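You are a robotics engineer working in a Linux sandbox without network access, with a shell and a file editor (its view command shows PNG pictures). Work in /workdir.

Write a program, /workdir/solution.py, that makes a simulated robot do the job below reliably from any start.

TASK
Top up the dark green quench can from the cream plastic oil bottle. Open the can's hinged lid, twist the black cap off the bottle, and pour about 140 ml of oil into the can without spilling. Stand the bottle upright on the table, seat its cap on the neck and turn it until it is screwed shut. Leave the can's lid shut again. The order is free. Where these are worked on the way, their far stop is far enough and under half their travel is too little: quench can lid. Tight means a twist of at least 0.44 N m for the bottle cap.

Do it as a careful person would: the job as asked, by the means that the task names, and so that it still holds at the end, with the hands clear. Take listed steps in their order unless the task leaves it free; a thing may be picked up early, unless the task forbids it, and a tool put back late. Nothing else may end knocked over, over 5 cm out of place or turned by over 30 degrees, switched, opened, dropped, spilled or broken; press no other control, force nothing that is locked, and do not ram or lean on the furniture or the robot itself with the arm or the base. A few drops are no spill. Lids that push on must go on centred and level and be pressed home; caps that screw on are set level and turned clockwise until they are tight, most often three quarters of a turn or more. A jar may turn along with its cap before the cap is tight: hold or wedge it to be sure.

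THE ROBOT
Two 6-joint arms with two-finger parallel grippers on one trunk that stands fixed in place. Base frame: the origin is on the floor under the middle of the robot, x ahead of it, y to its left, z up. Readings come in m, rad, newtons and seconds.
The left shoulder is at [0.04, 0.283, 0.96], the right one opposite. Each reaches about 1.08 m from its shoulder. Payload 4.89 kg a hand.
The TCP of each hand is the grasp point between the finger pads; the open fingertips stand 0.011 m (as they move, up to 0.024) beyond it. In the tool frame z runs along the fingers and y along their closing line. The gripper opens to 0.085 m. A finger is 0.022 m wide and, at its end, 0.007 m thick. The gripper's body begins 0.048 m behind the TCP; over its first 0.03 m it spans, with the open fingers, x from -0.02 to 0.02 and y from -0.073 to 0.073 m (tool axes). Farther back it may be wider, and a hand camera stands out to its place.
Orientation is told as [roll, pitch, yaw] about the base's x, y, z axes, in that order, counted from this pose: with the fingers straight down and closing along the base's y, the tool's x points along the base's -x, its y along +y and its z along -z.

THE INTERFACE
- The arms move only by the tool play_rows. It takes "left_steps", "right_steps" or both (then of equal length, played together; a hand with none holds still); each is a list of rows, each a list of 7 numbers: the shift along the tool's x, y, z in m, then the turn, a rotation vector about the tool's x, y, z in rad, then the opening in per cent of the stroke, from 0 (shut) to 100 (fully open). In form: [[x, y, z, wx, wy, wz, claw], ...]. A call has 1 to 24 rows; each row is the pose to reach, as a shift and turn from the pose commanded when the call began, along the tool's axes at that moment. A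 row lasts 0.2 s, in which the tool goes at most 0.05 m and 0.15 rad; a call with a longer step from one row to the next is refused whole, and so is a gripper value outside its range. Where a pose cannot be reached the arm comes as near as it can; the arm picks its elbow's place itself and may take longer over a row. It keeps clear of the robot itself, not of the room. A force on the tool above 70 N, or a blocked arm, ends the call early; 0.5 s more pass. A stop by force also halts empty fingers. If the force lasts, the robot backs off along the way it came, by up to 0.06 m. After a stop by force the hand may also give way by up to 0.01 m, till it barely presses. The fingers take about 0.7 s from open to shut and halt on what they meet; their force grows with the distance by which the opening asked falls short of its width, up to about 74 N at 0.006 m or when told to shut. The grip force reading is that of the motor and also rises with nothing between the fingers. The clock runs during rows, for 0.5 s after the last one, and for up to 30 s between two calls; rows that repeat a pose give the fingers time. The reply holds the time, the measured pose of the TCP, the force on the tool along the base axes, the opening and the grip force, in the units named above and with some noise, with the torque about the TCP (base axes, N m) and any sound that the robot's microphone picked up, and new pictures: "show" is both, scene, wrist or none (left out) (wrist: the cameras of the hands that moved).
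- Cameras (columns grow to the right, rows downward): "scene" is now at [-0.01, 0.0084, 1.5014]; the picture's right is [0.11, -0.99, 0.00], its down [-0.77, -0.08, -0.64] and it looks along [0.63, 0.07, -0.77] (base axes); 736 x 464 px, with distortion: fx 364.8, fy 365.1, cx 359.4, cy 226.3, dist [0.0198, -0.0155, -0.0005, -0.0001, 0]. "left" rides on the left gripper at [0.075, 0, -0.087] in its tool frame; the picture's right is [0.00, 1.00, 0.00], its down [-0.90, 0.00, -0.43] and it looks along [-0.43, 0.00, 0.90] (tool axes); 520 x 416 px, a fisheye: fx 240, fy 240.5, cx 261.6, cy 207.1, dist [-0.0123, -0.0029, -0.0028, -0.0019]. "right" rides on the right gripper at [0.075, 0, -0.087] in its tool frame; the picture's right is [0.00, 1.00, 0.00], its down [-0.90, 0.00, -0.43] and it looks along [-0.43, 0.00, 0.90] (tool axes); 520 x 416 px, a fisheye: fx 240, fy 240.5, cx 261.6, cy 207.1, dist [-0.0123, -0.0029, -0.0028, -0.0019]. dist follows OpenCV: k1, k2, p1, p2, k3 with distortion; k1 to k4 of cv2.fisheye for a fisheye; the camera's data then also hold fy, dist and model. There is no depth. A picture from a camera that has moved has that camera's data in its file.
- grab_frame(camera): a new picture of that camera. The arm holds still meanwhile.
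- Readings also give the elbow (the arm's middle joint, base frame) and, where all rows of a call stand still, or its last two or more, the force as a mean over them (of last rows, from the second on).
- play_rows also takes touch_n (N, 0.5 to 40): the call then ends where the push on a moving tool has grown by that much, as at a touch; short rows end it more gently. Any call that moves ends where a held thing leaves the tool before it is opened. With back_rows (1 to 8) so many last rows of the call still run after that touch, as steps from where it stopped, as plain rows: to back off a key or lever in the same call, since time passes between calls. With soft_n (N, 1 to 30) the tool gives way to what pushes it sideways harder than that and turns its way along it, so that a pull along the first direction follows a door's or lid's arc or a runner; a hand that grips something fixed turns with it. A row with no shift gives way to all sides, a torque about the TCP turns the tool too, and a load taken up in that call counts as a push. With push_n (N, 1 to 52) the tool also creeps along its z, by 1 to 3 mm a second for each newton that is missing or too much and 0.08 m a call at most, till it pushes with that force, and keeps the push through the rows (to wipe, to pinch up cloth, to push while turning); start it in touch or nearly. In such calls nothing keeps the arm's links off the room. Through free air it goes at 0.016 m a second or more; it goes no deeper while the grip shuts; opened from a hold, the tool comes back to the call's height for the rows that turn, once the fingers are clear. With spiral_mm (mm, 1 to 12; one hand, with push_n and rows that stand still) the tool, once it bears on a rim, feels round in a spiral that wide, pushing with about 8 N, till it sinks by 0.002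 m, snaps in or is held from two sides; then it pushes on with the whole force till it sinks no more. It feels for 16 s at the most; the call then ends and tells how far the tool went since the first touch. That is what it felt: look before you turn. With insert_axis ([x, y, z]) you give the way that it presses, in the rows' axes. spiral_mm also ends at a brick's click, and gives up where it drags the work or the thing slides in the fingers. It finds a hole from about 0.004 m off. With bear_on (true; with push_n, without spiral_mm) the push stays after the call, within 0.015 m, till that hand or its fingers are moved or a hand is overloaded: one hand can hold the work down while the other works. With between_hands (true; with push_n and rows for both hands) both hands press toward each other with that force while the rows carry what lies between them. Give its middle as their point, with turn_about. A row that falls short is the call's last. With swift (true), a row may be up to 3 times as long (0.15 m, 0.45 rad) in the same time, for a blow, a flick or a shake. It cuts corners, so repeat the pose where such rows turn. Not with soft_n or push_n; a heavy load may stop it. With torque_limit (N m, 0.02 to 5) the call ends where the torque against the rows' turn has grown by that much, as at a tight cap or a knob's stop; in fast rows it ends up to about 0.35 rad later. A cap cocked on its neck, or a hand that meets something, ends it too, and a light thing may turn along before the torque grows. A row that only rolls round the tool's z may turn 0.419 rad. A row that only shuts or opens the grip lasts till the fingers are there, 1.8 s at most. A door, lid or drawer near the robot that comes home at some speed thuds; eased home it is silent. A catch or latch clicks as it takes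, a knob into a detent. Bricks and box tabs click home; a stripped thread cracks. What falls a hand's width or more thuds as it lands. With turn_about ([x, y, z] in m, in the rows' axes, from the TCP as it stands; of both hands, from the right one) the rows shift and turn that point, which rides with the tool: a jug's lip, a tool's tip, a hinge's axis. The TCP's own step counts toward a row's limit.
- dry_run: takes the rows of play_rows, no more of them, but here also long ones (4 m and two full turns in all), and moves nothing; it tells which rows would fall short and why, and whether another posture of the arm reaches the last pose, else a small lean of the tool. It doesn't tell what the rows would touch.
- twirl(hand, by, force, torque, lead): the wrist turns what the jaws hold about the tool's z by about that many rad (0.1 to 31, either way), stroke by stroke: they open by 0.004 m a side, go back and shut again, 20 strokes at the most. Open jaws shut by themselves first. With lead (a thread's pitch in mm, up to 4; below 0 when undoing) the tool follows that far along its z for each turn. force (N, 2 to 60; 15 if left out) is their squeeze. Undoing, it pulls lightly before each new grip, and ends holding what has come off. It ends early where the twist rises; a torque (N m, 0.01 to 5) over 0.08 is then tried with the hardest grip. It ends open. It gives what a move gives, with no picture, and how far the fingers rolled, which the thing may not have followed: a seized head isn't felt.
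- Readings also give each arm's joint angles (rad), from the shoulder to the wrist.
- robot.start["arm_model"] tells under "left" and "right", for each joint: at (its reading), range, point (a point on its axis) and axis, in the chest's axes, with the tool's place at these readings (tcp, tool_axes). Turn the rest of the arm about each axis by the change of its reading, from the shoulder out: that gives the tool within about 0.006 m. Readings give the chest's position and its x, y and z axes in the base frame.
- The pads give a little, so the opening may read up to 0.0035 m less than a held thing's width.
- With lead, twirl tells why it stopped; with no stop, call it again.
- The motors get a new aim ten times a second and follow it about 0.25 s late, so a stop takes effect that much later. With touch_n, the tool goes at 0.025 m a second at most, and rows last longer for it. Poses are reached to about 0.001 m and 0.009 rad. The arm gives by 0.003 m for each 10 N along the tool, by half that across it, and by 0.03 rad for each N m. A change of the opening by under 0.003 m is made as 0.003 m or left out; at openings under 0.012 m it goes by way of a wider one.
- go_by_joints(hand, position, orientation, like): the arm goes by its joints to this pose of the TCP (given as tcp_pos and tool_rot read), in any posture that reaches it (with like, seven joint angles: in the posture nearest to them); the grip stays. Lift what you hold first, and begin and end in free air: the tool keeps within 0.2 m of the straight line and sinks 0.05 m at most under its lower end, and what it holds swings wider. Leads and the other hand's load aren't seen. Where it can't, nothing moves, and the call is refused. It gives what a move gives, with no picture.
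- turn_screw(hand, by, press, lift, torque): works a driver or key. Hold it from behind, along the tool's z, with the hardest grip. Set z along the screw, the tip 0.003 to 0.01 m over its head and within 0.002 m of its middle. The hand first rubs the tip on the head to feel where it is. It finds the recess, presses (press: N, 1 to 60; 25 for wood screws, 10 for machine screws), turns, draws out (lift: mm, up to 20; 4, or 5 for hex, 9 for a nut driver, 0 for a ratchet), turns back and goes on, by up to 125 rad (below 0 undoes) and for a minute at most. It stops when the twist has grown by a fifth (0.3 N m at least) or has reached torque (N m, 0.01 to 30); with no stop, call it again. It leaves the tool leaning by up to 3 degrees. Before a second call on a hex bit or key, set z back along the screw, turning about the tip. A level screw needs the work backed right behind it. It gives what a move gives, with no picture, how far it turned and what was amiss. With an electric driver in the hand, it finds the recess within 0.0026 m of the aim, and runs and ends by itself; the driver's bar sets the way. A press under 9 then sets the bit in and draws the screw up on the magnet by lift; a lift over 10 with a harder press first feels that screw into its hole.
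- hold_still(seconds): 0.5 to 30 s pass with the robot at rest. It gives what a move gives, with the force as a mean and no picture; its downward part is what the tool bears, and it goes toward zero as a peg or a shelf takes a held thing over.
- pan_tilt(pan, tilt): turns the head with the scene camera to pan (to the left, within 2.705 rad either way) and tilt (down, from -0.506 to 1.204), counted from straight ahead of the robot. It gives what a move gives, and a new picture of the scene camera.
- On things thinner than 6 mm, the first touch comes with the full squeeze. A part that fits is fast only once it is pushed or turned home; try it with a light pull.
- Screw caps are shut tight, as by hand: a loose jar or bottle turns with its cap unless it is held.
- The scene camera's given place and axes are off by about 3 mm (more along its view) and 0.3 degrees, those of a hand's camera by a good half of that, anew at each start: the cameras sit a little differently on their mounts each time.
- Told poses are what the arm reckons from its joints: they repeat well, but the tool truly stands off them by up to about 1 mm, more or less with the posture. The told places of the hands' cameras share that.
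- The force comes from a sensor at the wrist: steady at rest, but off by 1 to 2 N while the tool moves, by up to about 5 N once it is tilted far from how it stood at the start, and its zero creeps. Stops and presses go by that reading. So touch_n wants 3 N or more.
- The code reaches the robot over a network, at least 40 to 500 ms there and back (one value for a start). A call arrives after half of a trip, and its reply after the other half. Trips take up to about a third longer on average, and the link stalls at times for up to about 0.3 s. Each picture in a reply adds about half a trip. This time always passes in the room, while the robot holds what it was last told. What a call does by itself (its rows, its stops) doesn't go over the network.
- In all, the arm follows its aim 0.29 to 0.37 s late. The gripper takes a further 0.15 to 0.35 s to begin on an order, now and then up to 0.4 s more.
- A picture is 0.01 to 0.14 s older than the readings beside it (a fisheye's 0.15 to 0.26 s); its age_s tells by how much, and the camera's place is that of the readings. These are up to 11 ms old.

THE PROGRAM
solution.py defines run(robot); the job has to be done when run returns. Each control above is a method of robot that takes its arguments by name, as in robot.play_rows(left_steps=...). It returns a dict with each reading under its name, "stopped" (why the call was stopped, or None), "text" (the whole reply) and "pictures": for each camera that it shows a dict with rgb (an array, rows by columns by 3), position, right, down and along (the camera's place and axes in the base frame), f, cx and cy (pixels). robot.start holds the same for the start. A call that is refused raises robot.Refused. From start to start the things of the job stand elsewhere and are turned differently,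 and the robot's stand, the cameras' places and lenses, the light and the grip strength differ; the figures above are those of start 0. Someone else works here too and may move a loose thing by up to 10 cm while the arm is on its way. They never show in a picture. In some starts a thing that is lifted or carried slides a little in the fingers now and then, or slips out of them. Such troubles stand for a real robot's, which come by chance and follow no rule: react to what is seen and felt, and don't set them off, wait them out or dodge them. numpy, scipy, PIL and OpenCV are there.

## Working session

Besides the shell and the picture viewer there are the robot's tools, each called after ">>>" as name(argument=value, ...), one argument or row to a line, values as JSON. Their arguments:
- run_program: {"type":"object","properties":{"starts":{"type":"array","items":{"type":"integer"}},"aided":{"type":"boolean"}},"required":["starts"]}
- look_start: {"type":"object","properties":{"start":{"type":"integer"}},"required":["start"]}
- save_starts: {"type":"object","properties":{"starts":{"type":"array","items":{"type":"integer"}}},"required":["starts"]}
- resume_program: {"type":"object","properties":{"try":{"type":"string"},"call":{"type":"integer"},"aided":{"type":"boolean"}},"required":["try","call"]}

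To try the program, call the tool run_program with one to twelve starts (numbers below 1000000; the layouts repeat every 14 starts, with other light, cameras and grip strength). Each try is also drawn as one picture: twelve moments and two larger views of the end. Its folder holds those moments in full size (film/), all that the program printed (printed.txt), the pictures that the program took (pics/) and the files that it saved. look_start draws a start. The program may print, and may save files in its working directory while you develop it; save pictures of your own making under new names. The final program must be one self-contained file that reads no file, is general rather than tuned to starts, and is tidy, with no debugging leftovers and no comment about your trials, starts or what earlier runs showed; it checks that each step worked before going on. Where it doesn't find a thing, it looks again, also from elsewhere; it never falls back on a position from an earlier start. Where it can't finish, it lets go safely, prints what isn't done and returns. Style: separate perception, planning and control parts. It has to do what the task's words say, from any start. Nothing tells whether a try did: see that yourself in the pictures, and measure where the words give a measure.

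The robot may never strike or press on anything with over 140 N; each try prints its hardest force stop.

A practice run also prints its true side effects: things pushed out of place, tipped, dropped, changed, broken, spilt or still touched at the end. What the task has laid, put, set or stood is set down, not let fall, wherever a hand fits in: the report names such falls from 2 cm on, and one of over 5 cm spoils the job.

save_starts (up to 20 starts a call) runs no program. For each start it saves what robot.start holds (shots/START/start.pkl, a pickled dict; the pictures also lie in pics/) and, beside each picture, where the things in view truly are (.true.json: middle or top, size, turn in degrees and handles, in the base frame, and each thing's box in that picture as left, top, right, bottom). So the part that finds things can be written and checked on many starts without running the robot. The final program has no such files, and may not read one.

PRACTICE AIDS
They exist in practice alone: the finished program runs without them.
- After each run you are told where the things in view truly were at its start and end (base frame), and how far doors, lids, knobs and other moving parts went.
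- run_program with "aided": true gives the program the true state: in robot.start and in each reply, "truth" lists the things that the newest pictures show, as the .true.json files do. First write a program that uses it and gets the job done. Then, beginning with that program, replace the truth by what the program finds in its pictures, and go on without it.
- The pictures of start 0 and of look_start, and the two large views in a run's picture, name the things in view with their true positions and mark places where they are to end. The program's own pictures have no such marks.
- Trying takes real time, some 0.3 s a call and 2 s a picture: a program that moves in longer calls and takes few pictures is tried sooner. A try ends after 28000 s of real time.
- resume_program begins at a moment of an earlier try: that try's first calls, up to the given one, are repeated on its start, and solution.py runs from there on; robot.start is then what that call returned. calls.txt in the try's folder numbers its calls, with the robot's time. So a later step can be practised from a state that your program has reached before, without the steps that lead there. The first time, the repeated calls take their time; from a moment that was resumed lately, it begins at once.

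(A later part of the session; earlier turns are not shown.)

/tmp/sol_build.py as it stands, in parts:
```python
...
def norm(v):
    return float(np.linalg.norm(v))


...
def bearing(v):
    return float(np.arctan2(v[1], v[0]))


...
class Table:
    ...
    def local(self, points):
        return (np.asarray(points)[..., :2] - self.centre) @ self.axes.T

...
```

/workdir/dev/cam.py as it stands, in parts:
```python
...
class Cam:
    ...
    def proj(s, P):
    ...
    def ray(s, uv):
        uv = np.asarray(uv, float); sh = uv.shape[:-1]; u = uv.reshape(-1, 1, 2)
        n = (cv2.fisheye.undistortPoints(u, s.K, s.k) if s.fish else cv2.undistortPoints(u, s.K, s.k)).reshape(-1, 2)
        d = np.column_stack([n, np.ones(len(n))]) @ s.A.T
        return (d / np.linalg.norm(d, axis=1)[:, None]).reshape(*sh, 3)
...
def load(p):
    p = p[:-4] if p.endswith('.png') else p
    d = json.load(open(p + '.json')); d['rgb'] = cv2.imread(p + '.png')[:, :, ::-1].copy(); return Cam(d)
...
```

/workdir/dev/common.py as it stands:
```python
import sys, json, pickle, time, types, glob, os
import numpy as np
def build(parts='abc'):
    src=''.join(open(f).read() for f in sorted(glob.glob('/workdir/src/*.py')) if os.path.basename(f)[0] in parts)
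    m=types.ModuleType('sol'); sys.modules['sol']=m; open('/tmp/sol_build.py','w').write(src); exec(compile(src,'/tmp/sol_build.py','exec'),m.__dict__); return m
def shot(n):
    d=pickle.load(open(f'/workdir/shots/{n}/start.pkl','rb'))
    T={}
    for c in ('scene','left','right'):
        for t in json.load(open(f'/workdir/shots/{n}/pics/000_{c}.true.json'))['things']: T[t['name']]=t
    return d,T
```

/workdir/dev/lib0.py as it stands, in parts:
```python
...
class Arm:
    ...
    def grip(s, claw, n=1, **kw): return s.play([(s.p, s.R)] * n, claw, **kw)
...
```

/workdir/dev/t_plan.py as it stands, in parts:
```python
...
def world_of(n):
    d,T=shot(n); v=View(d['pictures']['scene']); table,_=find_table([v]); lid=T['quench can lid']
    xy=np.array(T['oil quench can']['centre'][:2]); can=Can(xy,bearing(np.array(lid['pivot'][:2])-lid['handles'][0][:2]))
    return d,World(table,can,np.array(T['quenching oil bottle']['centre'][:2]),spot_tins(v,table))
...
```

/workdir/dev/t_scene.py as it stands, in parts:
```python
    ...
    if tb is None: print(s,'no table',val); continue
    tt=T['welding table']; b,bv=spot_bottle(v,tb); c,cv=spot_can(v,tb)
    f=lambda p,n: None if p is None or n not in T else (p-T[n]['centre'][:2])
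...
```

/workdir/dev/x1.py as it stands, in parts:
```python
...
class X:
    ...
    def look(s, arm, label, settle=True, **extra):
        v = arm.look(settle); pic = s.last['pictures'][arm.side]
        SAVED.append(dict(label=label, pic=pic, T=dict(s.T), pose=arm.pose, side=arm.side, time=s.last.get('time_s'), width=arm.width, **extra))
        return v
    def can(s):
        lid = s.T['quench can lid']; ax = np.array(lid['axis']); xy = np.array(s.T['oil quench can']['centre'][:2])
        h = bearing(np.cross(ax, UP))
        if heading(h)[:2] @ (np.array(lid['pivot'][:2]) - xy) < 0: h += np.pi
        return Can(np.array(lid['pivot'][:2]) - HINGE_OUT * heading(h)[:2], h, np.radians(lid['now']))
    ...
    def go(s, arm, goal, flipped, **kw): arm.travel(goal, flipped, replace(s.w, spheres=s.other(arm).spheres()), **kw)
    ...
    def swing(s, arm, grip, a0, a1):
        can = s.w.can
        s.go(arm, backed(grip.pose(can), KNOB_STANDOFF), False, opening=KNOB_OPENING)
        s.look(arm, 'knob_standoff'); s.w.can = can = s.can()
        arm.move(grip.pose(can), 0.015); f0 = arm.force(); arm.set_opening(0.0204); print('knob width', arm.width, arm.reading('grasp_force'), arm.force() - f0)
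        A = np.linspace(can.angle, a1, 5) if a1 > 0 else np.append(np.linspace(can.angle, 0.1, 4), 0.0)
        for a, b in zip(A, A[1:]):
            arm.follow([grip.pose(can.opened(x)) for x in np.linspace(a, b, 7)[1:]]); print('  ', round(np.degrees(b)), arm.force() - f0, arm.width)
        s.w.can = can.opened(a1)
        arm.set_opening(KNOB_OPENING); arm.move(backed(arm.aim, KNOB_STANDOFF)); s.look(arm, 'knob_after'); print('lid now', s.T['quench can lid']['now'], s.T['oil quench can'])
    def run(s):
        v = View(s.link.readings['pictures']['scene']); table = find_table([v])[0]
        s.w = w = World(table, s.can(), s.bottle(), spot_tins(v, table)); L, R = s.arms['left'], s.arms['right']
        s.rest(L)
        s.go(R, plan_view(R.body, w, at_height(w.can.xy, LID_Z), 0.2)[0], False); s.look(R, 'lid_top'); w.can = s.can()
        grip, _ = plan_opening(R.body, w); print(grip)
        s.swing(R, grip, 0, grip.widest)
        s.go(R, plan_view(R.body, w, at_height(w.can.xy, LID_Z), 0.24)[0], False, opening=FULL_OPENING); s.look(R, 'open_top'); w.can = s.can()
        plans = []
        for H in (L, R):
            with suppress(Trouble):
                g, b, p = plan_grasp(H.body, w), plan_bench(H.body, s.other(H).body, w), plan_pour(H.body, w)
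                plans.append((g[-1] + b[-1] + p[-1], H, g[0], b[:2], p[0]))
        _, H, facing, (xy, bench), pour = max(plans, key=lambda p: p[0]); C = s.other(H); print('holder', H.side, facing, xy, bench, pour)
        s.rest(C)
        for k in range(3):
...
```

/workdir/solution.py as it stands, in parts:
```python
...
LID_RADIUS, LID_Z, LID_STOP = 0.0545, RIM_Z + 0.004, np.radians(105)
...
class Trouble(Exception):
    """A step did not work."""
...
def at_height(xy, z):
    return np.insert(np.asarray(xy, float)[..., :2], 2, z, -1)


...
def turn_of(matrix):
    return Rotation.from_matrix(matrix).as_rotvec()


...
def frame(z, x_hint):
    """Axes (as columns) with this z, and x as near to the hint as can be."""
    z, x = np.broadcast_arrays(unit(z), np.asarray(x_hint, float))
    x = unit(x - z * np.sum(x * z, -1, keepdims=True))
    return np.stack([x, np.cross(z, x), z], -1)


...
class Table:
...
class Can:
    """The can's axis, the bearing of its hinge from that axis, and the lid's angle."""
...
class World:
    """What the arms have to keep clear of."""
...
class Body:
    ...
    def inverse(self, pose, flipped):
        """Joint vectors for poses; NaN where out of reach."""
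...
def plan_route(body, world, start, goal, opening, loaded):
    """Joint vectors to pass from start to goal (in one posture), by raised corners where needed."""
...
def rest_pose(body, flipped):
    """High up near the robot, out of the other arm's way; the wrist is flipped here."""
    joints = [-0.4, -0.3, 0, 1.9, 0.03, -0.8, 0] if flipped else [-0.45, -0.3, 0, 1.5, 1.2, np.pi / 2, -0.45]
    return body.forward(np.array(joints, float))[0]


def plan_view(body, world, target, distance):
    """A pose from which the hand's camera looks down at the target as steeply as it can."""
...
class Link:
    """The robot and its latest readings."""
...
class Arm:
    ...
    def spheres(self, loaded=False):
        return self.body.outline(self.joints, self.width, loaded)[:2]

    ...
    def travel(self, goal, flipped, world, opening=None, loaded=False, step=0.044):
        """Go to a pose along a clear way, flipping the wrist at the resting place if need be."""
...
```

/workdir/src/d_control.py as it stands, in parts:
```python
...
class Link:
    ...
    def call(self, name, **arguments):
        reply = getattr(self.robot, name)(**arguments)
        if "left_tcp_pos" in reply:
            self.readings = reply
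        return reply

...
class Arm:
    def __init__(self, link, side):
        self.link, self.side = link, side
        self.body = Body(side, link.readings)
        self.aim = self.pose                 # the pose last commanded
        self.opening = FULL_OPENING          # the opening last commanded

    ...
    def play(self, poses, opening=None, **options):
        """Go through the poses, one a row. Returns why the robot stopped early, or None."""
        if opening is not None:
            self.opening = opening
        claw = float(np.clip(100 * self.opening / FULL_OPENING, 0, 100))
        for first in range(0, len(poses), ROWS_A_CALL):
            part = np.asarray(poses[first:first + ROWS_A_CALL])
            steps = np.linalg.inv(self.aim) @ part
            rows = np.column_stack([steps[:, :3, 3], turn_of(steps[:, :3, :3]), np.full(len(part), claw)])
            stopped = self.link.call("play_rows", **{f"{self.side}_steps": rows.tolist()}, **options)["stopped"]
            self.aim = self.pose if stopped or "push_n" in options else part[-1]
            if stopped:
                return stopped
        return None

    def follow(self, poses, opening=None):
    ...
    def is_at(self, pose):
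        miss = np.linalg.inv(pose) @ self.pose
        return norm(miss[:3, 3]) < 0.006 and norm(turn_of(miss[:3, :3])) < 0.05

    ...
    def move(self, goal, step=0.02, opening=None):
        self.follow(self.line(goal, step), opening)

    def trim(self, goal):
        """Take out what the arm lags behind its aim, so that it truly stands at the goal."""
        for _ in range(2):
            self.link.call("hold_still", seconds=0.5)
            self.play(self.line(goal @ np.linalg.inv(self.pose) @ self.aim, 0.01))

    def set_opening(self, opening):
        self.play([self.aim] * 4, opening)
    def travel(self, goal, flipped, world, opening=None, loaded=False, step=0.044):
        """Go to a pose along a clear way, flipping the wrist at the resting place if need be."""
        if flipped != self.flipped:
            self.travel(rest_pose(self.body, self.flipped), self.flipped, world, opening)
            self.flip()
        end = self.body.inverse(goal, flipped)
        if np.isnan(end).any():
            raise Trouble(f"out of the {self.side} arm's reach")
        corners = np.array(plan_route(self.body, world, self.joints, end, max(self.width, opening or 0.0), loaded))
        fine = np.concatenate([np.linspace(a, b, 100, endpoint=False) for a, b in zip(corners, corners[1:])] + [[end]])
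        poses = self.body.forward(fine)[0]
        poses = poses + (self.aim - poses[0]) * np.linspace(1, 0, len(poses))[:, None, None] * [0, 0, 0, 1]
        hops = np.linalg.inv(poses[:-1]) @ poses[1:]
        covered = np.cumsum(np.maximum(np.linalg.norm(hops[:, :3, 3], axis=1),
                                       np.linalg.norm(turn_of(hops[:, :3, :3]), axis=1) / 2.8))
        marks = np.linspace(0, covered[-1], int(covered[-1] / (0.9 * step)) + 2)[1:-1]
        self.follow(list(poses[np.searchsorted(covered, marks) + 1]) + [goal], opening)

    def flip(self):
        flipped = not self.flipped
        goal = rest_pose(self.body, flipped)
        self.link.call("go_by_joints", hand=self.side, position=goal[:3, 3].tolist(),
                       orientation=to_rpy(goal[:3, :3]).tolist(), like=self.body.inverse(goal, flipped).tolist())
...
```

View /workdir/runs/012_start4/film.png

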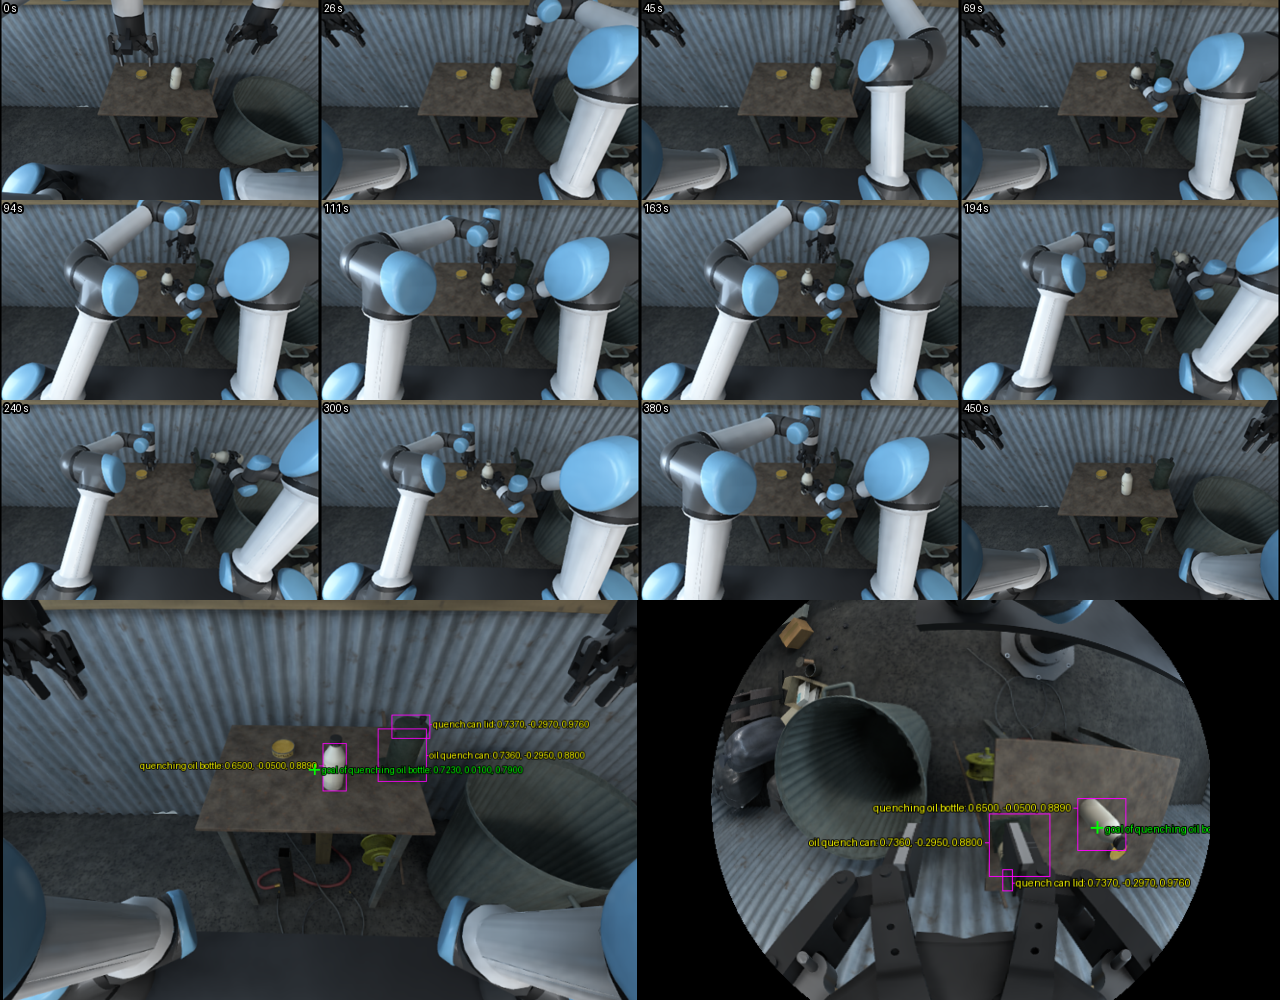

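```bash
cd /workdir; for n in 0 2 3 4 5 6 7 8; do echo == $n; grep -v "tilt \|^{" runs/012_start$n/printed.txt | cut -c1-170 | head -18; done; tail -5 runs/012_start5/calls.txt
```

```text
== 0
KnobGrip(twist=np.float64(-3.141592653589793), lean_shut=np.float64(0.0), lean_open=np.float64(1.7016960206944713), widest=np.float64(1.8064157758141313))
knob width 0.0216 8.3 [ 0.58  0.55 -0.14]
   26 [0.98 3.62 0.06] 0.0216
   52 [0.87 2.78 1.95] 0.0216
   78 [3.9  2.69 1.36] 0.0216
   104 [3.17 1.67 0.27] 0.0216
lid now 105.0 {'name': 'oil quench can', 'centre': [0.59, -0.126, 0.88], 'size': [0.12, 0.12, 0.18], 'yaw': -156.0, 'tilt': 0, 'foot_top_z': [0.79, 0.97]}
holder right 0.6981317007977318 [0.659 0.325] 0.6981317007977318 Pour(facing=np.float64(0.6981317007977318), sense=np.float64(1.0))
   [go_by_joints] ['time_s: 46.5']
bottle 0.0691
cap [0.659 0.327] [0.659 0.325 0.89 ]
cap 0.0356 [-0.01 -0.04  0.09]
   [twirl] ['time_s: 109.9', 'fingers rolled: -5.76', 'strokes: 3', 'stopped: it has come off its thread and is still held']
off [0.6586 0.3267 1.0074] [-0.068  0.283  0.     1.593  1.869  1.569  2.611] 0.0353
wait [0.866  0.2135 0.99  ]
   [play_rows] ['time_s: 242.7', "stopped in row 15 (right hand): the force on the tool changed by as much as was asked; the commanded pose now lies on the row's line, as
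stopped in row 15 (right hand): the force on the tool changed by as much as was asked; the commanded pose now lies on the row's line, as far along as the tool got [0.6571
   [play_rows] ['time_s: 266.3', "stopped in row 7 (left hand): the force on the tool changed by as much as was asked; the commanded pose now lies on the row's line, as f
== 2
KnobGrip(twist=np.float64(-3.141592653589793), lean_shut=np.float64(0.0), lean_open=np.float64(1.7016960206944713), widest=np.float64(1.8064157758141313))
knob width 0.0216 6.7 [0.52 0.97 0.01]
   26 [ 3.68 -0.12  0.95] 0.0216
   52 [ 2.15 -0.58  2.45] 0.0216
   78 [0.78 1.56 1.59] 0.0216
   104 [ 1.71  0.83 -1.28] 0.0216
lid now 105.0 {'name': 'oil quench can', 'centre': [0.804, -0.159, 0.88], 'size': [0.12, 0.12, 0.18], 'yaw': 70.0, 'tilt': 0, 'foot_top_z': [0.79, 0.97]}
holder right 0.17453292519943295 [0.7193 0.0676] 0.6981317007977318 Pour(facing=np.float64(0.5235987755982988), sense=np.float64(-1.0))
   [go_by_joints] ['time_s: 63.1']
bottle 0.0676
   [play_rows] ['time_s: 94.7', "stopped in row 15 (right hand): the force on the tool changed by as much as was asked; the commanded pose now lies on the row's line, as 
stopped in row 15 (right hand): the force on the tool changed by as much as was asked; the commanded pose now lies on the row's line, as far along as the tool got [0.7201
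cap [0.72  0.067] [0.7193 0.0676 0.89  ]
cap 0.0352 [-0.26  0.1   0.06]
   [twirl] ['time_s: 160.0', 'fingers rolled: -5.76', 'strokes: 3', 'stopped: it has come off its thread and is still held']
off [0.7194 0.0674 1.0069] [0.311 0.623 0.    1.091 1.714 1.571 2.616] 0.0352
wait [0.7102 0.2301 0.99  ]
   [play_rows] ['time_s: 339.4', "stopped in row 4 (right hand): the force on the tool changed by as much as was asked; the commanded pose now lies on the row's line, as 
== 3
KnobGrip(twist=np.float64(0.17453292519943295), lean_shut=np.float64(0.0), lean_open=np.float64(-1.8762289458939043), widest=np.float64(1.7191493132144149))
knob width 0.0216 7.1 [0.19 0.89 0.39]
   25 [-3.88 -0.05  2.31] 0.0216
   49 [-3.01  0.26  2.7 ] 0.0216
   74 [-0.38  1.02  1.95] 0.0216
   99 [-2.05  2.84 -2.05] 0.0216
lid now 105.0 {'name': 'oil quench can', 'centre': [0.807, -0.194, 0.88], 'size': [0.12, 0.12, 0.18], 'yaw': -87.0, 'tilt': 0, 'foot_top_z': [0.79, 0.97]}
holder right 0.6108652381980153 [0.709 0.07 ] 0.6981317007977318 Pour(facing=np.float64(0.4363323129985824), sense=np.float64(1.0))
   [go_by_joints] ['time_s: 57.8']
bottle 0.0684
cap [0.71 0.07] [0.709 0.07  0.89 ]
cap 0.0353 [ 0.07 -0.08 -0.07]
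   [twirl] ['time_s: 129.4', 'fingers rolled: -5.76', 'strokes: 3', 'stopped: it has come off its thread and is still held']
off [0.7096 0.0698 1.0079] [0.312 0.595 0.    1.134 1.731 1.574 2.618] 0.0353
wait [0.8134 0.2129 0.87  ]
   [play_rows] ['time_s: 294.6', "stopped in row 15 (right hand): the force on the tool changed by as much as was asked; the commanded pose now lies on the row's line, as
stopped in row 15 (right hand): the force on the tool changed by as much as was asked; the commanded pose now lies on the row's line, as far along as the tool got [0.7097
None [ 0.0007  0.0015 -0.0052] [-0.38  0.31  3.43]
== 4
KnobGrip(twist=np.float64(-3.141592653589793), lean_shut=np.float64(0.0), lean_open=np.float64(1.7016960206944713), widest=np.float64(1.8064157758141313))
knob width 0.0216 6.3 [-1.53 -0.49 -0.27]
   26 [-0.53 -3.8   1.45] 0.0216
   52 [-0.38 -2.15  2.47] 0.0216
   78 [-0.08 -0.24  2.56] 0.0216
   104 [-0.1  -0.82 -0.71] 0.0216
lid now 105.0 {'name': 'oil quench can', 'centre': [0.736, -0.295, 0.88], 'size': [0.12, 0.12, 0.18], 'yaw': 11.0, 'tilt': 0, 'foot_top_z': [0.79, 0.97]}
holder right 0.4363323129985824 [ 0.6491 -0.0508] 0.5235987755982988 Pour(facing=np.float64(0.08726646259971647), sense=np.float64(-1.0))
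   [go_by_joints] ['time_s: 55.2']
bottle 0.0672
   [play_rows] ['time_s: 82.0', "stopped in row 15 (right hand): the force on the tool changed by as much as was asked; the commanded pose now lies on the row's line, as 
stopped in row 15 (right hand): the force on the tool changed by as much as was asked; the commanded pose now lies on the row's line, as far along as the tool got [ 0.647
cap [ 0.649 -0.05 ] [ 0.6491 -0.0508  0.89  ]
cap 0.0356 [ 0.06 -0.09  2.57]
   [twirl] ['time_s: 144.7', 'fingers rolled: -5.76', 'strokes: 3', 'stopped: it has come off its thread and is still held']
off [ 0.6493 -0.0506  1.0084] [0.496 0.641 0.    1.059 1.7   1.573 2.615] 0.0356
wait [0.8234 0.0681 0.87  ]
   [play_rows] ['time_s: 306.8', "stopped in row 15 (right hand): the force on the tool changed by as much as was asked; the commanded pose now lies on the row's line, as
== 5
KnobGrip(twist=np.float64(-3.141592653589793), lean_shut=np.float64(0.0), lean_open=np.float64(1.7016960206944713), widest=np.float64(1.8064157758141313))
knob width 0.0216 8.4 [ 0.42  0.1  -0.17]
   26 [0.52 3.13 0.32] 0.0216
   52 [-1.15  0.33  0.26] 0.0216
   78 [0.68 0.92 2.3 ] 0.0216
   104 [-1.56 -0.03  0.24] 0.0216
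lid now 105.0 {'name': 'oil quench can', 'centre': [0.735, -0.263, 0.88], 'size': [0.12, 0.12, 0.18], 'yaw': -163.0, 'tilt': 0, 'foot_top_z': [0.79, 0.97]}
holder right 0.8726646259971648 [0.519 0.108] 0.8726646259971648 Pour(facing=np.float64(0.3490658503988659), sense=np.float64(1.0))
   [go_by_joints] ['time_s: 56.6']
bottle 0.0672
cap [0.518 0.11 ] [0.519 0.108 0.89 ]
cap 0.0352 [-0.14 -0.31  2.84]
   [twirl] ['time_s: 129.5', 'fingers rolled: -5.76', 'strokes: 3', 'stopped: it has come off its thread and is still held']
off [0.5179 0.1101 1.0084] [0.347 0.157 0.    1.749 1.904 1.566 2.613] 0.0352
wait [0.8241 0.0542 0.87  ]
   [play_rows] ['time_s: 306.7', "stopped in row 15 (right hand): the force on the tool changed by as much as was asked; the commanded pose now lies on the row's line, as
stopped in row 15 (right hand): the force on the tool changed by as much as was asked; the commanded pose now lies on the row's line, as far along as the tool got [0.5176
   [play_rows] ['time_s: 338.8', "stopped in row 10 (left hand): the force on the tool changed by as much as was asked; the commanded pose now lies on the row's line, as 
== 6
KnobGrip(twist=np.float64(0.6981317007977318), lean_shut=np.float64(-0.6981317007977318), lean_open=np.float64(-1.4835298641951802), widest=np.float64(1.8064157758141313)
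knob width 0.0215 8.1 [1.53 2.23 0.06]
   26 [-1.16  1.44 -0.12] 0.0215
   52 [0.36 0.81 0.09] 0.0215
   78 [-0.53  0.07 -0.87] 0.0215
   104 [-1.27 -0.74 -1.76] 0.0215
lid now 105.0 {'name': 'oil quench can', 'centre': [0.891, -0.146, 0.88], 'size': [0.12, 0.12, 0.18], 'yaw': -131.0, 'tilt': 0, 'foot_top_z': [0.79, 0.97]}
holder right 0.7853981633974483 [0.542 0.04 ] 0.6981317007977318 Pour(facing=np.float64(0.4363323129985824), sense=np.float64(1.0))
   [go_by_joints] ['time_s: 76.6']
bottle 0.069
cap [0.543 0.04 ] [0.542 0.04  0.89 ]
cap 0.0355 [-0.11 -0.89  2.62]
   [twirl] ['time_s: 152.5', 'fingers rolled: -5.76', 'strokes: 3', 'stopped: it has come off its thread and is still held']
off [0.5434 0.04   1.0078] [0.445 0.302 0.    1.569 1.868 1.567 2.615] 0.0355
wait [0.608 0.215 0.87 ]
   [play_rows] ['time_s: 333.1', "stopped in row 15 (right hand): the force on the tool changed by as much as was asked; the commanded pose now lies on the row's line, as
stopped in row 15 (right hand): the force on the tool changed by as much as was asked; the commanded pose now lies on the row's line, as far along as the tool got [0.5433
   [play_rows] ['time_s: 368.4', "stopped in row 11 (left hand): the force on the tool changed by as much as was asked; the commanded pose now lies on the row's line, as 
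== 7
KnobGrip(twist=np.float64(-3.141592653589793), lean_shut=np.float64(0.0), lean_open=np.float64(1.9198621771937625), widest=np.float64(1.7191493132144149))
knob width 0.0216 8.1 [ 0.38 -0.61  0.06]
   25 [-1.73 -2.19 -0.07] 0.0216
   49 [-1.28 -1.94  1.37] 0.0216
   74 [-0.46 -0.55  0.33] 0.0216
   99 [-1.39 -1.03 -0.72] 0.0216
lid now 98.5 {'name': 'oil quench can', 'centre': [0.831, -0.262, 0.88], 'size': [0.12, 0.12, 0.18], 'yaw': -70.0, 'tilt': 0, 'foot_top_z': [0.79, 0.97]}
holder right 0.6108652381980153 [0.701 0.049] 0.6981317007977318 Pour(facing=np.float64(0.08726646259971647), sense=np.float64(-1.0))
   [go_by_joints] ['time_s: 66.0']
bottle 0.068
cap [0.701 0.05 ] [0.701 0.049 0.89 ]
cap 0.0353 [0.62 2.28 0.93]
   [twirl] ['time_s: 131.1', 'fingers rolled: -5.76', 'strokes: 3', 'stopped: it has come off its thread and is still held']
off [0.6997 0.0509 1.0071] [0.344 0.599 0.    1.133 1.731 1.58  2.606] 0.0353
wait [0.6125 0.0135 1.24  ]
   [play_rows] ['time_s: 275.4', "stopped in row 15 (right hand): the force on the tool changed by as much as was asked; the commanded pose now lies on the row's line, as
stopped in row 15 (right hand): the force on the tool changed by as much as was asked; the commanded pose now lies on the row's line, as far along as the tool got [0.7011
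   [play_rows] ['time_s: 302.2', "stopped in row 10 (left hand): the force on the tool changed by as much as was asked; the commanded pose now lies on the row's line, as 
== 8
KnobGrip(twist=np.float64(-3.141592653589793), lean_shut=np.float64(0.0), lean_open=np.float64(1.7016960206944713), widest=np.float64(1.8064157758141313))
knob width 0.0215 7.1 [1.03 0.06 0.04]
   26 [2.11 3.37 0.78] 0.0215
   52 [2.04 2.17 1.93] 0.0215
   78 [0.7  0.73 3.01] 0.0215
   104 [ 0.22 -0.11 -0.39] 0.0215
lid now 105.0 {'name': 'oil quench can', 'centre': [0.579, -0.277, 0.88], 'size': [0.12, 0.12, 0.18], 'yaw': 178.0, 'tilt': 0, 'foot_top_z': [0.79, 0.97]}
holder right 0.6981317007977318 [ 0.543 -0.001] 0.6981317007977318 Pour(facing=np.float64(0.3490658503988659), sense=np.float64(1.0))
   [go_by_joints] ['time_s: 52.3']
bottle 0.0692
cap [0.543 0.   ] [ 0.543 -0.001  0.89 ]
cap 0.0355 [-0.26 -0.5   0.62]
   [twirl] ['time_s: 122.0', 'fingers rolled: -5.76', 'strokes: 3', 'stopped: it has come off its thread and is still held']
off [ 0.5426 -0.0002  1.0079] [0.506 0.356 0.    1.496 1.855 1.574 2.613] 0.0355
wait [ 0.818  -0.0358  0.87  ]
   [play_rows] ['time_s: 281.6', "stopped in row 15 (right hand): the force on the tool changed by as much as was asked; the commanded pose now lies on the row's line, as
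stopped in row 15 (right hand): the force on the tool changed by as much as was asked; the commanded pose now lies on the row's line, as far along as the tool got [ 0.541
   [play_rows] ['time_s: 310.9', "stopped in row 10 (left hand): the force on the tool changed by as much as was asked; the commanded pose now lies on the row's line, as 
208 388.4 s play_rows
209 389.8 s hold_still
210 390.2 s grab_frame
211 394.2 s play_rows
212 396.1 s hold_still
```

```bash
cd /workdir; python3 - <<'E'
import cv2,numpy as np,sys
sys.path.insert(0,'dev')
from cam import *
ims=[]
import json
for n in range(14):
    for c in ('scene',):
        cam=load(f'shots/{n}/pics/000_{c}.png'); T={t['name']:t for t in json.load(open(f'shots/{n}/pics/000_scene.true.json'))['things']}
        t=T['welding table']; a=np.radians(t['yaw']); p=np.array(t['top'])+0.37*np.array([np.cos(a),np.sin(a),0])
        u,v=cam.proj(p).astype(int); im=cv2.copyMakeBorder(cam.rgb,200,200,200,200,0)[v+200-90:v+200+90,u+200-90:u+200+90]
        im=(255*(im/255.)**0.55).astype(np.uint8); im=cv2.resize(im,None,fx=2,fy=2,interpolation=cv2.INTER_CUBIC); cv2.putText(im,str(n),(5,20),0,0.7,(255,255,0),2); ims.append(im)
ims.append(ims[0]*0)
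cv2.imwrite('/tmp/m.png',np.vstack([np.hstack(ims[i:i+5]) for i in (0,5,10)])[:,:,::-1])
E
```

```text
(no output)
```

View /tmp/m.png

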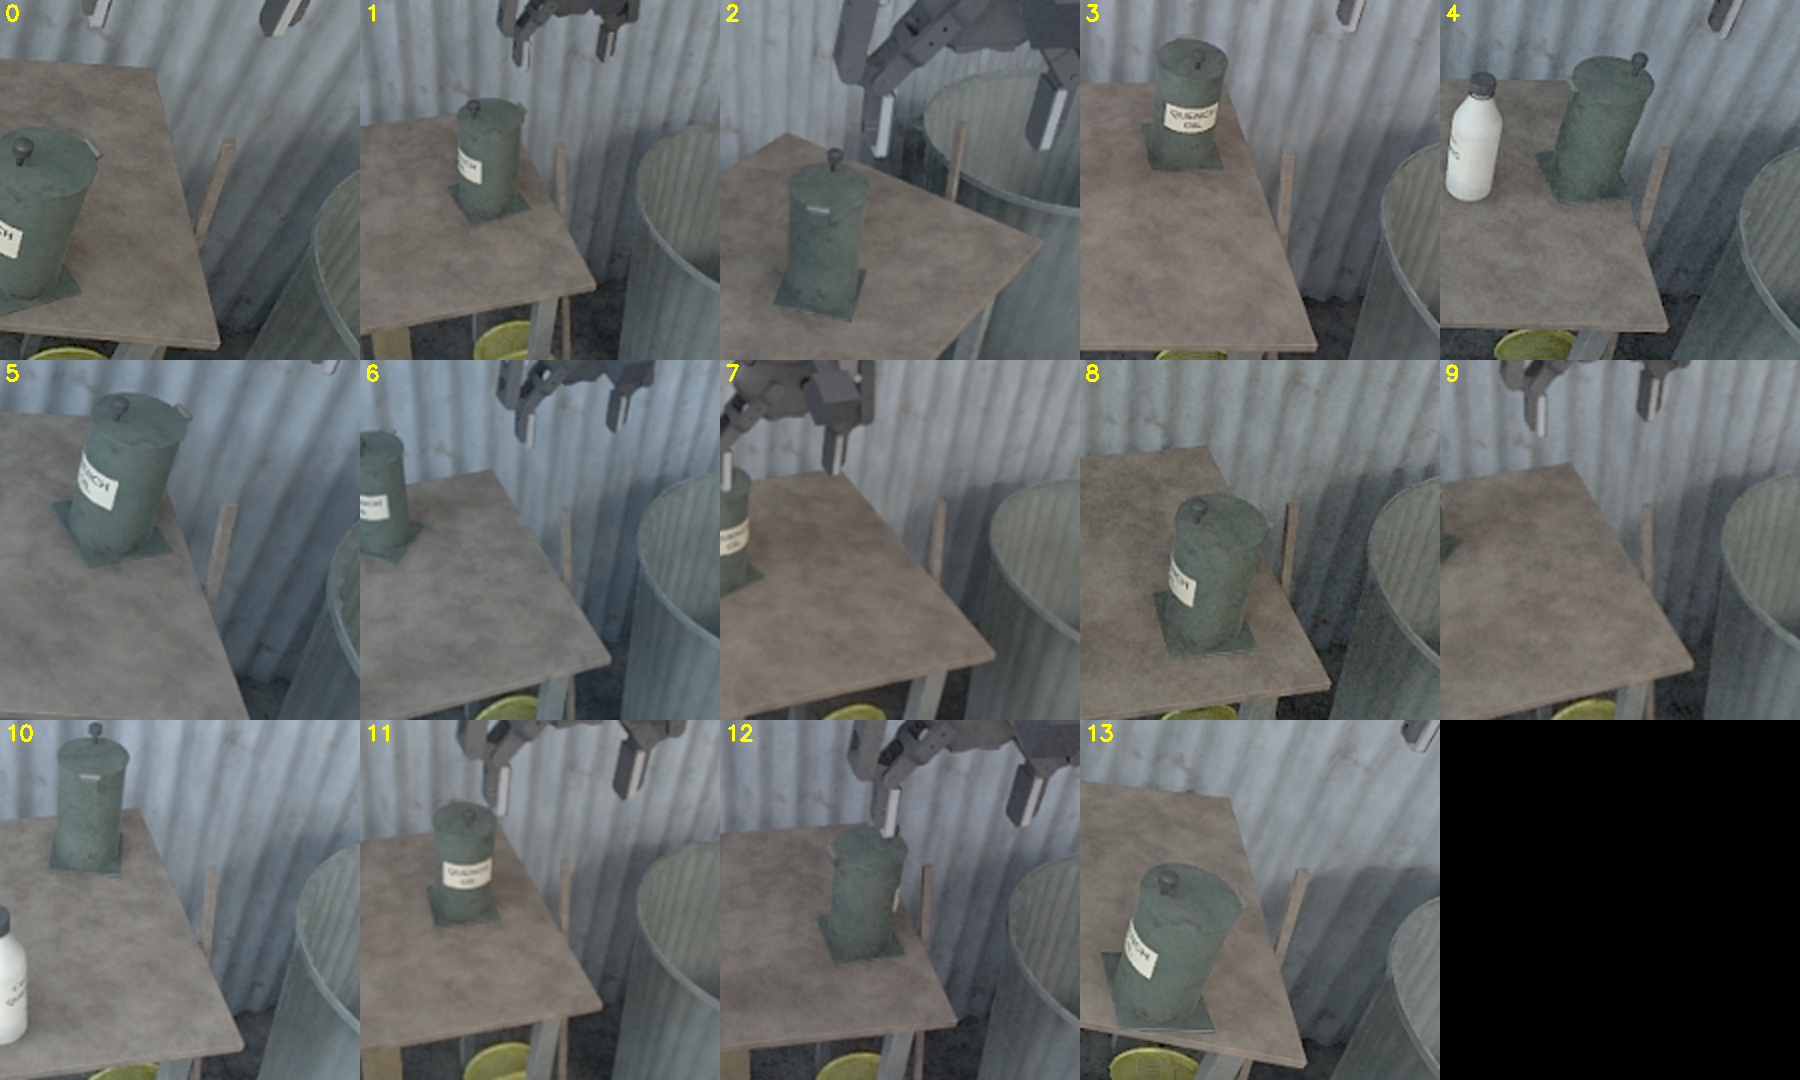

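```bash
cd /workdir; python3 - <<'E'
import cv2,numpy as np,sys,json
sys.path.insert(0,'dev')
from cam import *
tops={0:(229,141),1:(559,146),2:(962,124),3:(1288,154),4:(1662,148),5:(229,503),6:(567,508),7:(941,501),8:(1293,505),9:(1647,505),10:(212,867),11:(565,860),12:(927,866),13:(1301,871)}
foot={0:(201,243),3:(1283,245),4:(1645,232),5:(213,600),7:(935,585),10:(207,965),13:(1281,960),2:(951,198)}
for name,D in (('top',tops),('foot',foot)):
  A=np.zeros((3,3)); b=np.zeros(3); rays=[]
  for n,(x,y) in D.items():
    cam=load(f'shots/{n}/pics/000_scene.png'); T={t['name']:t for t in json.load(open(f'shots/{n}/pics/000_scene.true.json'))['things']}
    t=T['welding table']; a=np.radians(t['yaw']); right=np.array([np.cos(a),np.sin(a),0]); p=np.array(t['top'])+0.37*right
    u,v=cam.proj(p).astype(int); uv=np.array([u-90+(x%360)/2-.25,v-90+(y%360)/2-.25]); d=cam.ray(uv)
    R=np.array([np.cross([0,0,1],right),-right,[0,0,1]]); o=R@(cam.o-t['top']); d=R@d; M=np.eye(3)-np.outer(d,d); A+=M; b+=M@o; rays.append((n,o,d))
  P=np.linalg.solve(A,b); print(name,P,[(n,round(float(np.linalg.norm(np.cross(P-o,d))),3)) for n,o,d in rays])
E
cd dev; python3 - <<'E'
from t_plan import *
for n in range(14):
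    d,w=world_of(n); T=shot(n)[1]; print(n, w.table.local(np.array(T['welding table']['top'])), round(D(bearing(w.table.axes[0]))-90-T['welding table']['yaw'],1), 'can',w.table.local(w.can.xy),'bottle',w.table.local(w.bottle))
E
```

```text
top [-0.09633945 -0.3558274   0.1542065 ] [(0, 0.002), (1, 0.002), (2, 0.002), (3, 0.003), (4, 0.003), (5, 0.005), (6, 0.007), (7, 0.002), (8, 0.005), (9, 0.002), (10, 0.003), (11, 0.008), (12, 0.004), (13, 0.004)]
foot [-0.10328955 -0.37971524 -0.00955879] [(0, 0.0), (3, 0.01), (4, 0.008), (5, 0.012), (7, 0.005), (10, 0.018), (13, 0.001), (2, 0.016)]
0 [ 0.009 -0.004] 0.0 can [-0.174 -0.14 ] bottle [-0.105  0.311]
1 [ 0.003 -0.001] 0.0 can [-0.028 -0.256] bottle [-0.15   0.135]
2 [0.006 0.001] 0.7 can [-0.061 -0.039] bottle [0.12  0.163]
3 [ 0.013 -0.003] -0.4 can [ 0.099 -0.257] bottle [-0.001  0.006]
4 [-0.001 -0.003] 2.9 can [-0.003 -0.308] bottle [-0.022 -0.125]
5 [0.002 0.005] -0.7 can [ 0.017 -0.268] bottle [-0.203  0.1  ]
6 [ 0.017 -0.005] 0.0 can [ 0.135 -0.111] bottle [-0.214  0.075]
7 [ 0.012 -0.004] 0.0 can [ 0.021 -0.026] bottle [-0.109  0.285]
8 [ 0.008 -0.005] -0.7 can [-0.133 -0.244] bottle [-0.173  0.031]
9 [0.017 0.001] -0.7 can [ 0.098 -0.025] bottle [-0.172  0.142]
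10 [ 0.008 -0.001] -0.4 can [ 0.162 -0.248] bottle [-0.179 -0.064]
11 [0.002 0.01 ] -0.4 can [ 0.017 -0.209] bottle [-0.098  0.197]
12 [ 0.015 -0.001] 0.7 can [-0.063 -0.27 ] bottle [-0.182  0.057]
13 [ 0.007 -0.002] 0.0 can [-0.195 -0.199] bottle [-0.183  0.045]
```

```bash
cd /workdir; cat > dev/x2.py <<'E'
np.set_printoptions(precision=3, suppress=True)
def run(robot):
    link = Link.__new__(Link); link.robot = robot; link.readings = robot.start
    import pickle
    link.readings = dict(pickle.load(open('/workdir/shots/5/start.pkl','rb')), **{k:v for k,v in robot.start.items()}) if 'arm_model' not in robot.start else robot.start
    R = Arm(link, 'right'); L = Arm(link, 'left')
    w = World(Table((0.721,0.006), -0.012), Can((0.735,-0.263), np.radians(-73), LID_STOP), np.array([0.519,0.11]), [np.array([.764,.266])], L.spheres())
    print(R.joints, L.joints)
    goal = rest_pose(R.body, True)
    print(np.array(plan_route(R.body, w, R.joints, R.body.inverse(goal, True), 0.085, False)))
    play = R.play
    def spy(poses, opening=None, **kw):
        print(R.body.inverse(np.array(poses), True))
        steps = np.linalg.inv(R.aim) @ np.array(poses)
        rows = np.column_stack([steps[:, :3, 3], turn_of(steps[:, :3, :3]), np.full(len(poses), 100)])
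        print(robot.dry_run(right_steps=rows[:24].tolist())['text'])
        r = play(poses, opening, **kw); print(link.readings['text']); return r
    R.play = spy
    R.travel(goal, True, w)
E
cat src/[a-d]_*.py dev/x2.py > solution.py
```

```text
(no output)
```

>>> resume_program(
  try="runs/012_start5",
  call=210,
)

```text
start 5: the program ran to its end; ended at 395 s after 2 calls; force stops 0; side effects: none; picture: runs/013_start5/film.png
truly, at the start (base frame, m): quench can lid middle [0.734, -0.261, 0.976], turned to -0.0 degrees (shut 0.0, open 105.0); quenching oil bottle middle [0.519, 0.108, 0.889], turned 33.0 degrees; oil quench can middle [0.735, -0.263, 0.88], turned -163.0 degrees; welding table top [0.723, 0.01, 0.79], turned -90.0 degrees; bottle cap middle [0.519, 0.108, 0.983], turned 33.0 degrees
truly, at the end (base frame, m): quench can lid middle [0.757, -0.337, 1.032], turned to 105.0 degrees (shut 0.0, open 105.0); quenching oil bottle middle [0.519, 0.109, 0.889], turned 34.0 degrees; oil quench can middle [0.735, -0.263, 0.88], turned -163.0 degrees; welding table top [0.723, 0.01, 0.79], turned -90.0 degrees; bottle cap middle [0.519, 0.109, 0.983], turned -57.0 degrees
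truly, parts that move: quench can lid turns from 0 (shut) to 105 (open) degrees: -0 at the start, -0 to 105 on the way, 105 at the end
[ 0.442  0.407  0.     2.332  1.168 -1.136 -0.012] [-0.456 -0.302  0.     1.504  1.201  1.566 -0.452]
[[ 0.442  0.407  0.     2.332  1.168 -1.136 -0.012]
 [-0.4   -0.3   -0.     1.9    0.03  -0.8   -0.   ]]
[[ 0.383  0.356  0.     2.301  1.086 -1.112 -0.011]
 [ 0.324  0.307  0.     2.271  1.007 -1.089 -0.01 ]
 [ 0.265  0.257  0.     2.241  0.927 -1.065 -0.009]
 [ 0.206  0.208  0.     2.21   0.848 -1.042 -0.009]
 [ 0.147  0.159  0.     2.18   0.768 -1.018 -0.008]
 [ 0.088  0.11   0.     2.15   0.689 -0.995 -0.007]
 [ 0.029  0.06   0.     2.12   0.609 -0.971 -0.006]
 [-0.029  0.011  0.     2.09   0.53  -0.948 -0.005]
 [-0.088 -0.039 -0.     2.059  0.45  -0.924 -0.004]
 [-0.147 -0.088 -0.     2.029  0.371 -0.901 -0.004]
 [-0.206 -0.137 -0.     1.999  0.291 -0.877 -0.003]
 [-0.274 -0.194 -0.     1.965  0.2   -0.85  -0.002]
 [-0.333 -0.243 -0.     1.934  0.121 -0.827 -0.001]
 [-0.4   -0.3   -0.     1.9    0.03  -0.8   -0.   ]]
every row is in reach
time_s: 394.7
left_tcp_pos: [0.4241, 0.4471, 1.2653]
left_tool_rot: [-0.005, -0.002, 0.001]
left_ft_force: [-0.1, 0.0, 0.3]
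left_ft_torque: [0.02, -0.02, 0.01]
left_grip_width: 0.0601
left_grasp_force: 0.1
left_joint angles: [-0.454, -0.302, 0.0, 1.504, 1.201, 1.566, -0.452]
left_elbow: [-0.05, 0.358, 1.366]
right_tcp_pos: [0.5824, -0.3129, 1.2555]
right_tool_rot: [1.557, 1.571, -1.213]
right_ft_force: [-2.9, -4.5, -0.7]
right_ft_torque: [0.03, -0.11, 0.38]
right_grip_width: 0.0852
right_grasp_force: 0.0
right_joint angles: [-0.403, -0.302, 0.0, 1.899, 0.026, -0.796, -0.002]
right_elbow: [-0.053, -0.3639, 1.366]
right joints allow a turn about the tool's z of: [2.967, -2.967]
chest position: [0.0001, -0.0001, 0.96]
chest axes: [[1.0, -0.0001, 0.0], [0.0001, 1.0, 0.0], [0.0, 0.0, 1.0]]
head pan, tilt: [0.065, 0.665]
```

```bash
cd /workdir; python3 - <<'E'
s=open('src/d_control.py').read()
s=s.replace('''            self.aim = self.pose if stopped or "push_n" in options else part[-1]
            if stopped:
                return stopped
        return None
''','''            self.aim = part[-1]
            if stopped or "push_n" in options:
                self.recover_aim()
            if stopped:
                return stopped
        return None

    def recover_aim(self):
        """After the robot has changed the commanded pose by itself, take it from the readings."""
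        pose = self.pose
        if pose[:3, 2] @ self.aim[:3, 2] > np.cos(0.025):
            pose[:3, :3] = frame(self.aim[:3, 2], pose[:3, 0])
        self.aim = pose
''')
s=s.replace('''            self.aim = self.pose
            raise Trouble(f"the {self.side} arm did not get there''','''            self.recover_aim()
            raise Trouble(f"the {self.side} arm did not get there''')
s=s.replace("return norm(miss[:3, 3]) < 0.006 and","return norm(miss[:3, 3]) < 0.015 and")
s=s.replace('''+ [goal], opening)

''','''+ [goal], opening)
        if norm(self.pose[:3, 3] - goal[:3, 3]) > 0.002:
            self.recover_aim()
            self.move(goal)

''')
s=s.replace('''        self.link.call("hold_still", seconds=0.5)
        self.aim = self.pose
        if self.flipped != flipped or not self.is_at(goal):
''','''        self.aim = goal
        if self.flipped != flipped or not self.is_at(goal):
            self.recover_aim()
''')
s=s.replace('''        self.aim = self.pose
        return reply''','''        self.recover_aim()
        return reply''')
open('src/d_control.py','w').write(s)
s=open('dev/x1.py').read()
a=s.index("        s.go(R, plan_view(R.body, w, at_height(w.can.xy, LID_Z), 0.24)"); b=s.index('def run(robot)')
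s=s[:s.index("        s.swing(R, grip, 0, grip.widest)")]+'''        for a in (50, 58, 66, 74, 82, 90, 96, 99, 101):
            s.swing(R, grip, 0, np.radians(a))
            for i in range(2):
                s.link.call('hold_still', seconds=10); s.look(R, 'lid_stay'); print('released at', a, 'now', s.T['quench can lid']['now'])
            w.can = s.can()
'''+s[b:]
s=s.replace("A = np.linspace(can.angle, a1, 5) if","A = np.linspace(can.angle, a1, 2) if").replace("np.linspace(a, b, 7)[1:]","np.linspace(a, b, 15)[1:]")
open('dev/x3.py','w').write(s)
E
cat src/[a-d]_*.py dev/x3.py > solution.py
```

```text
(no output)
```

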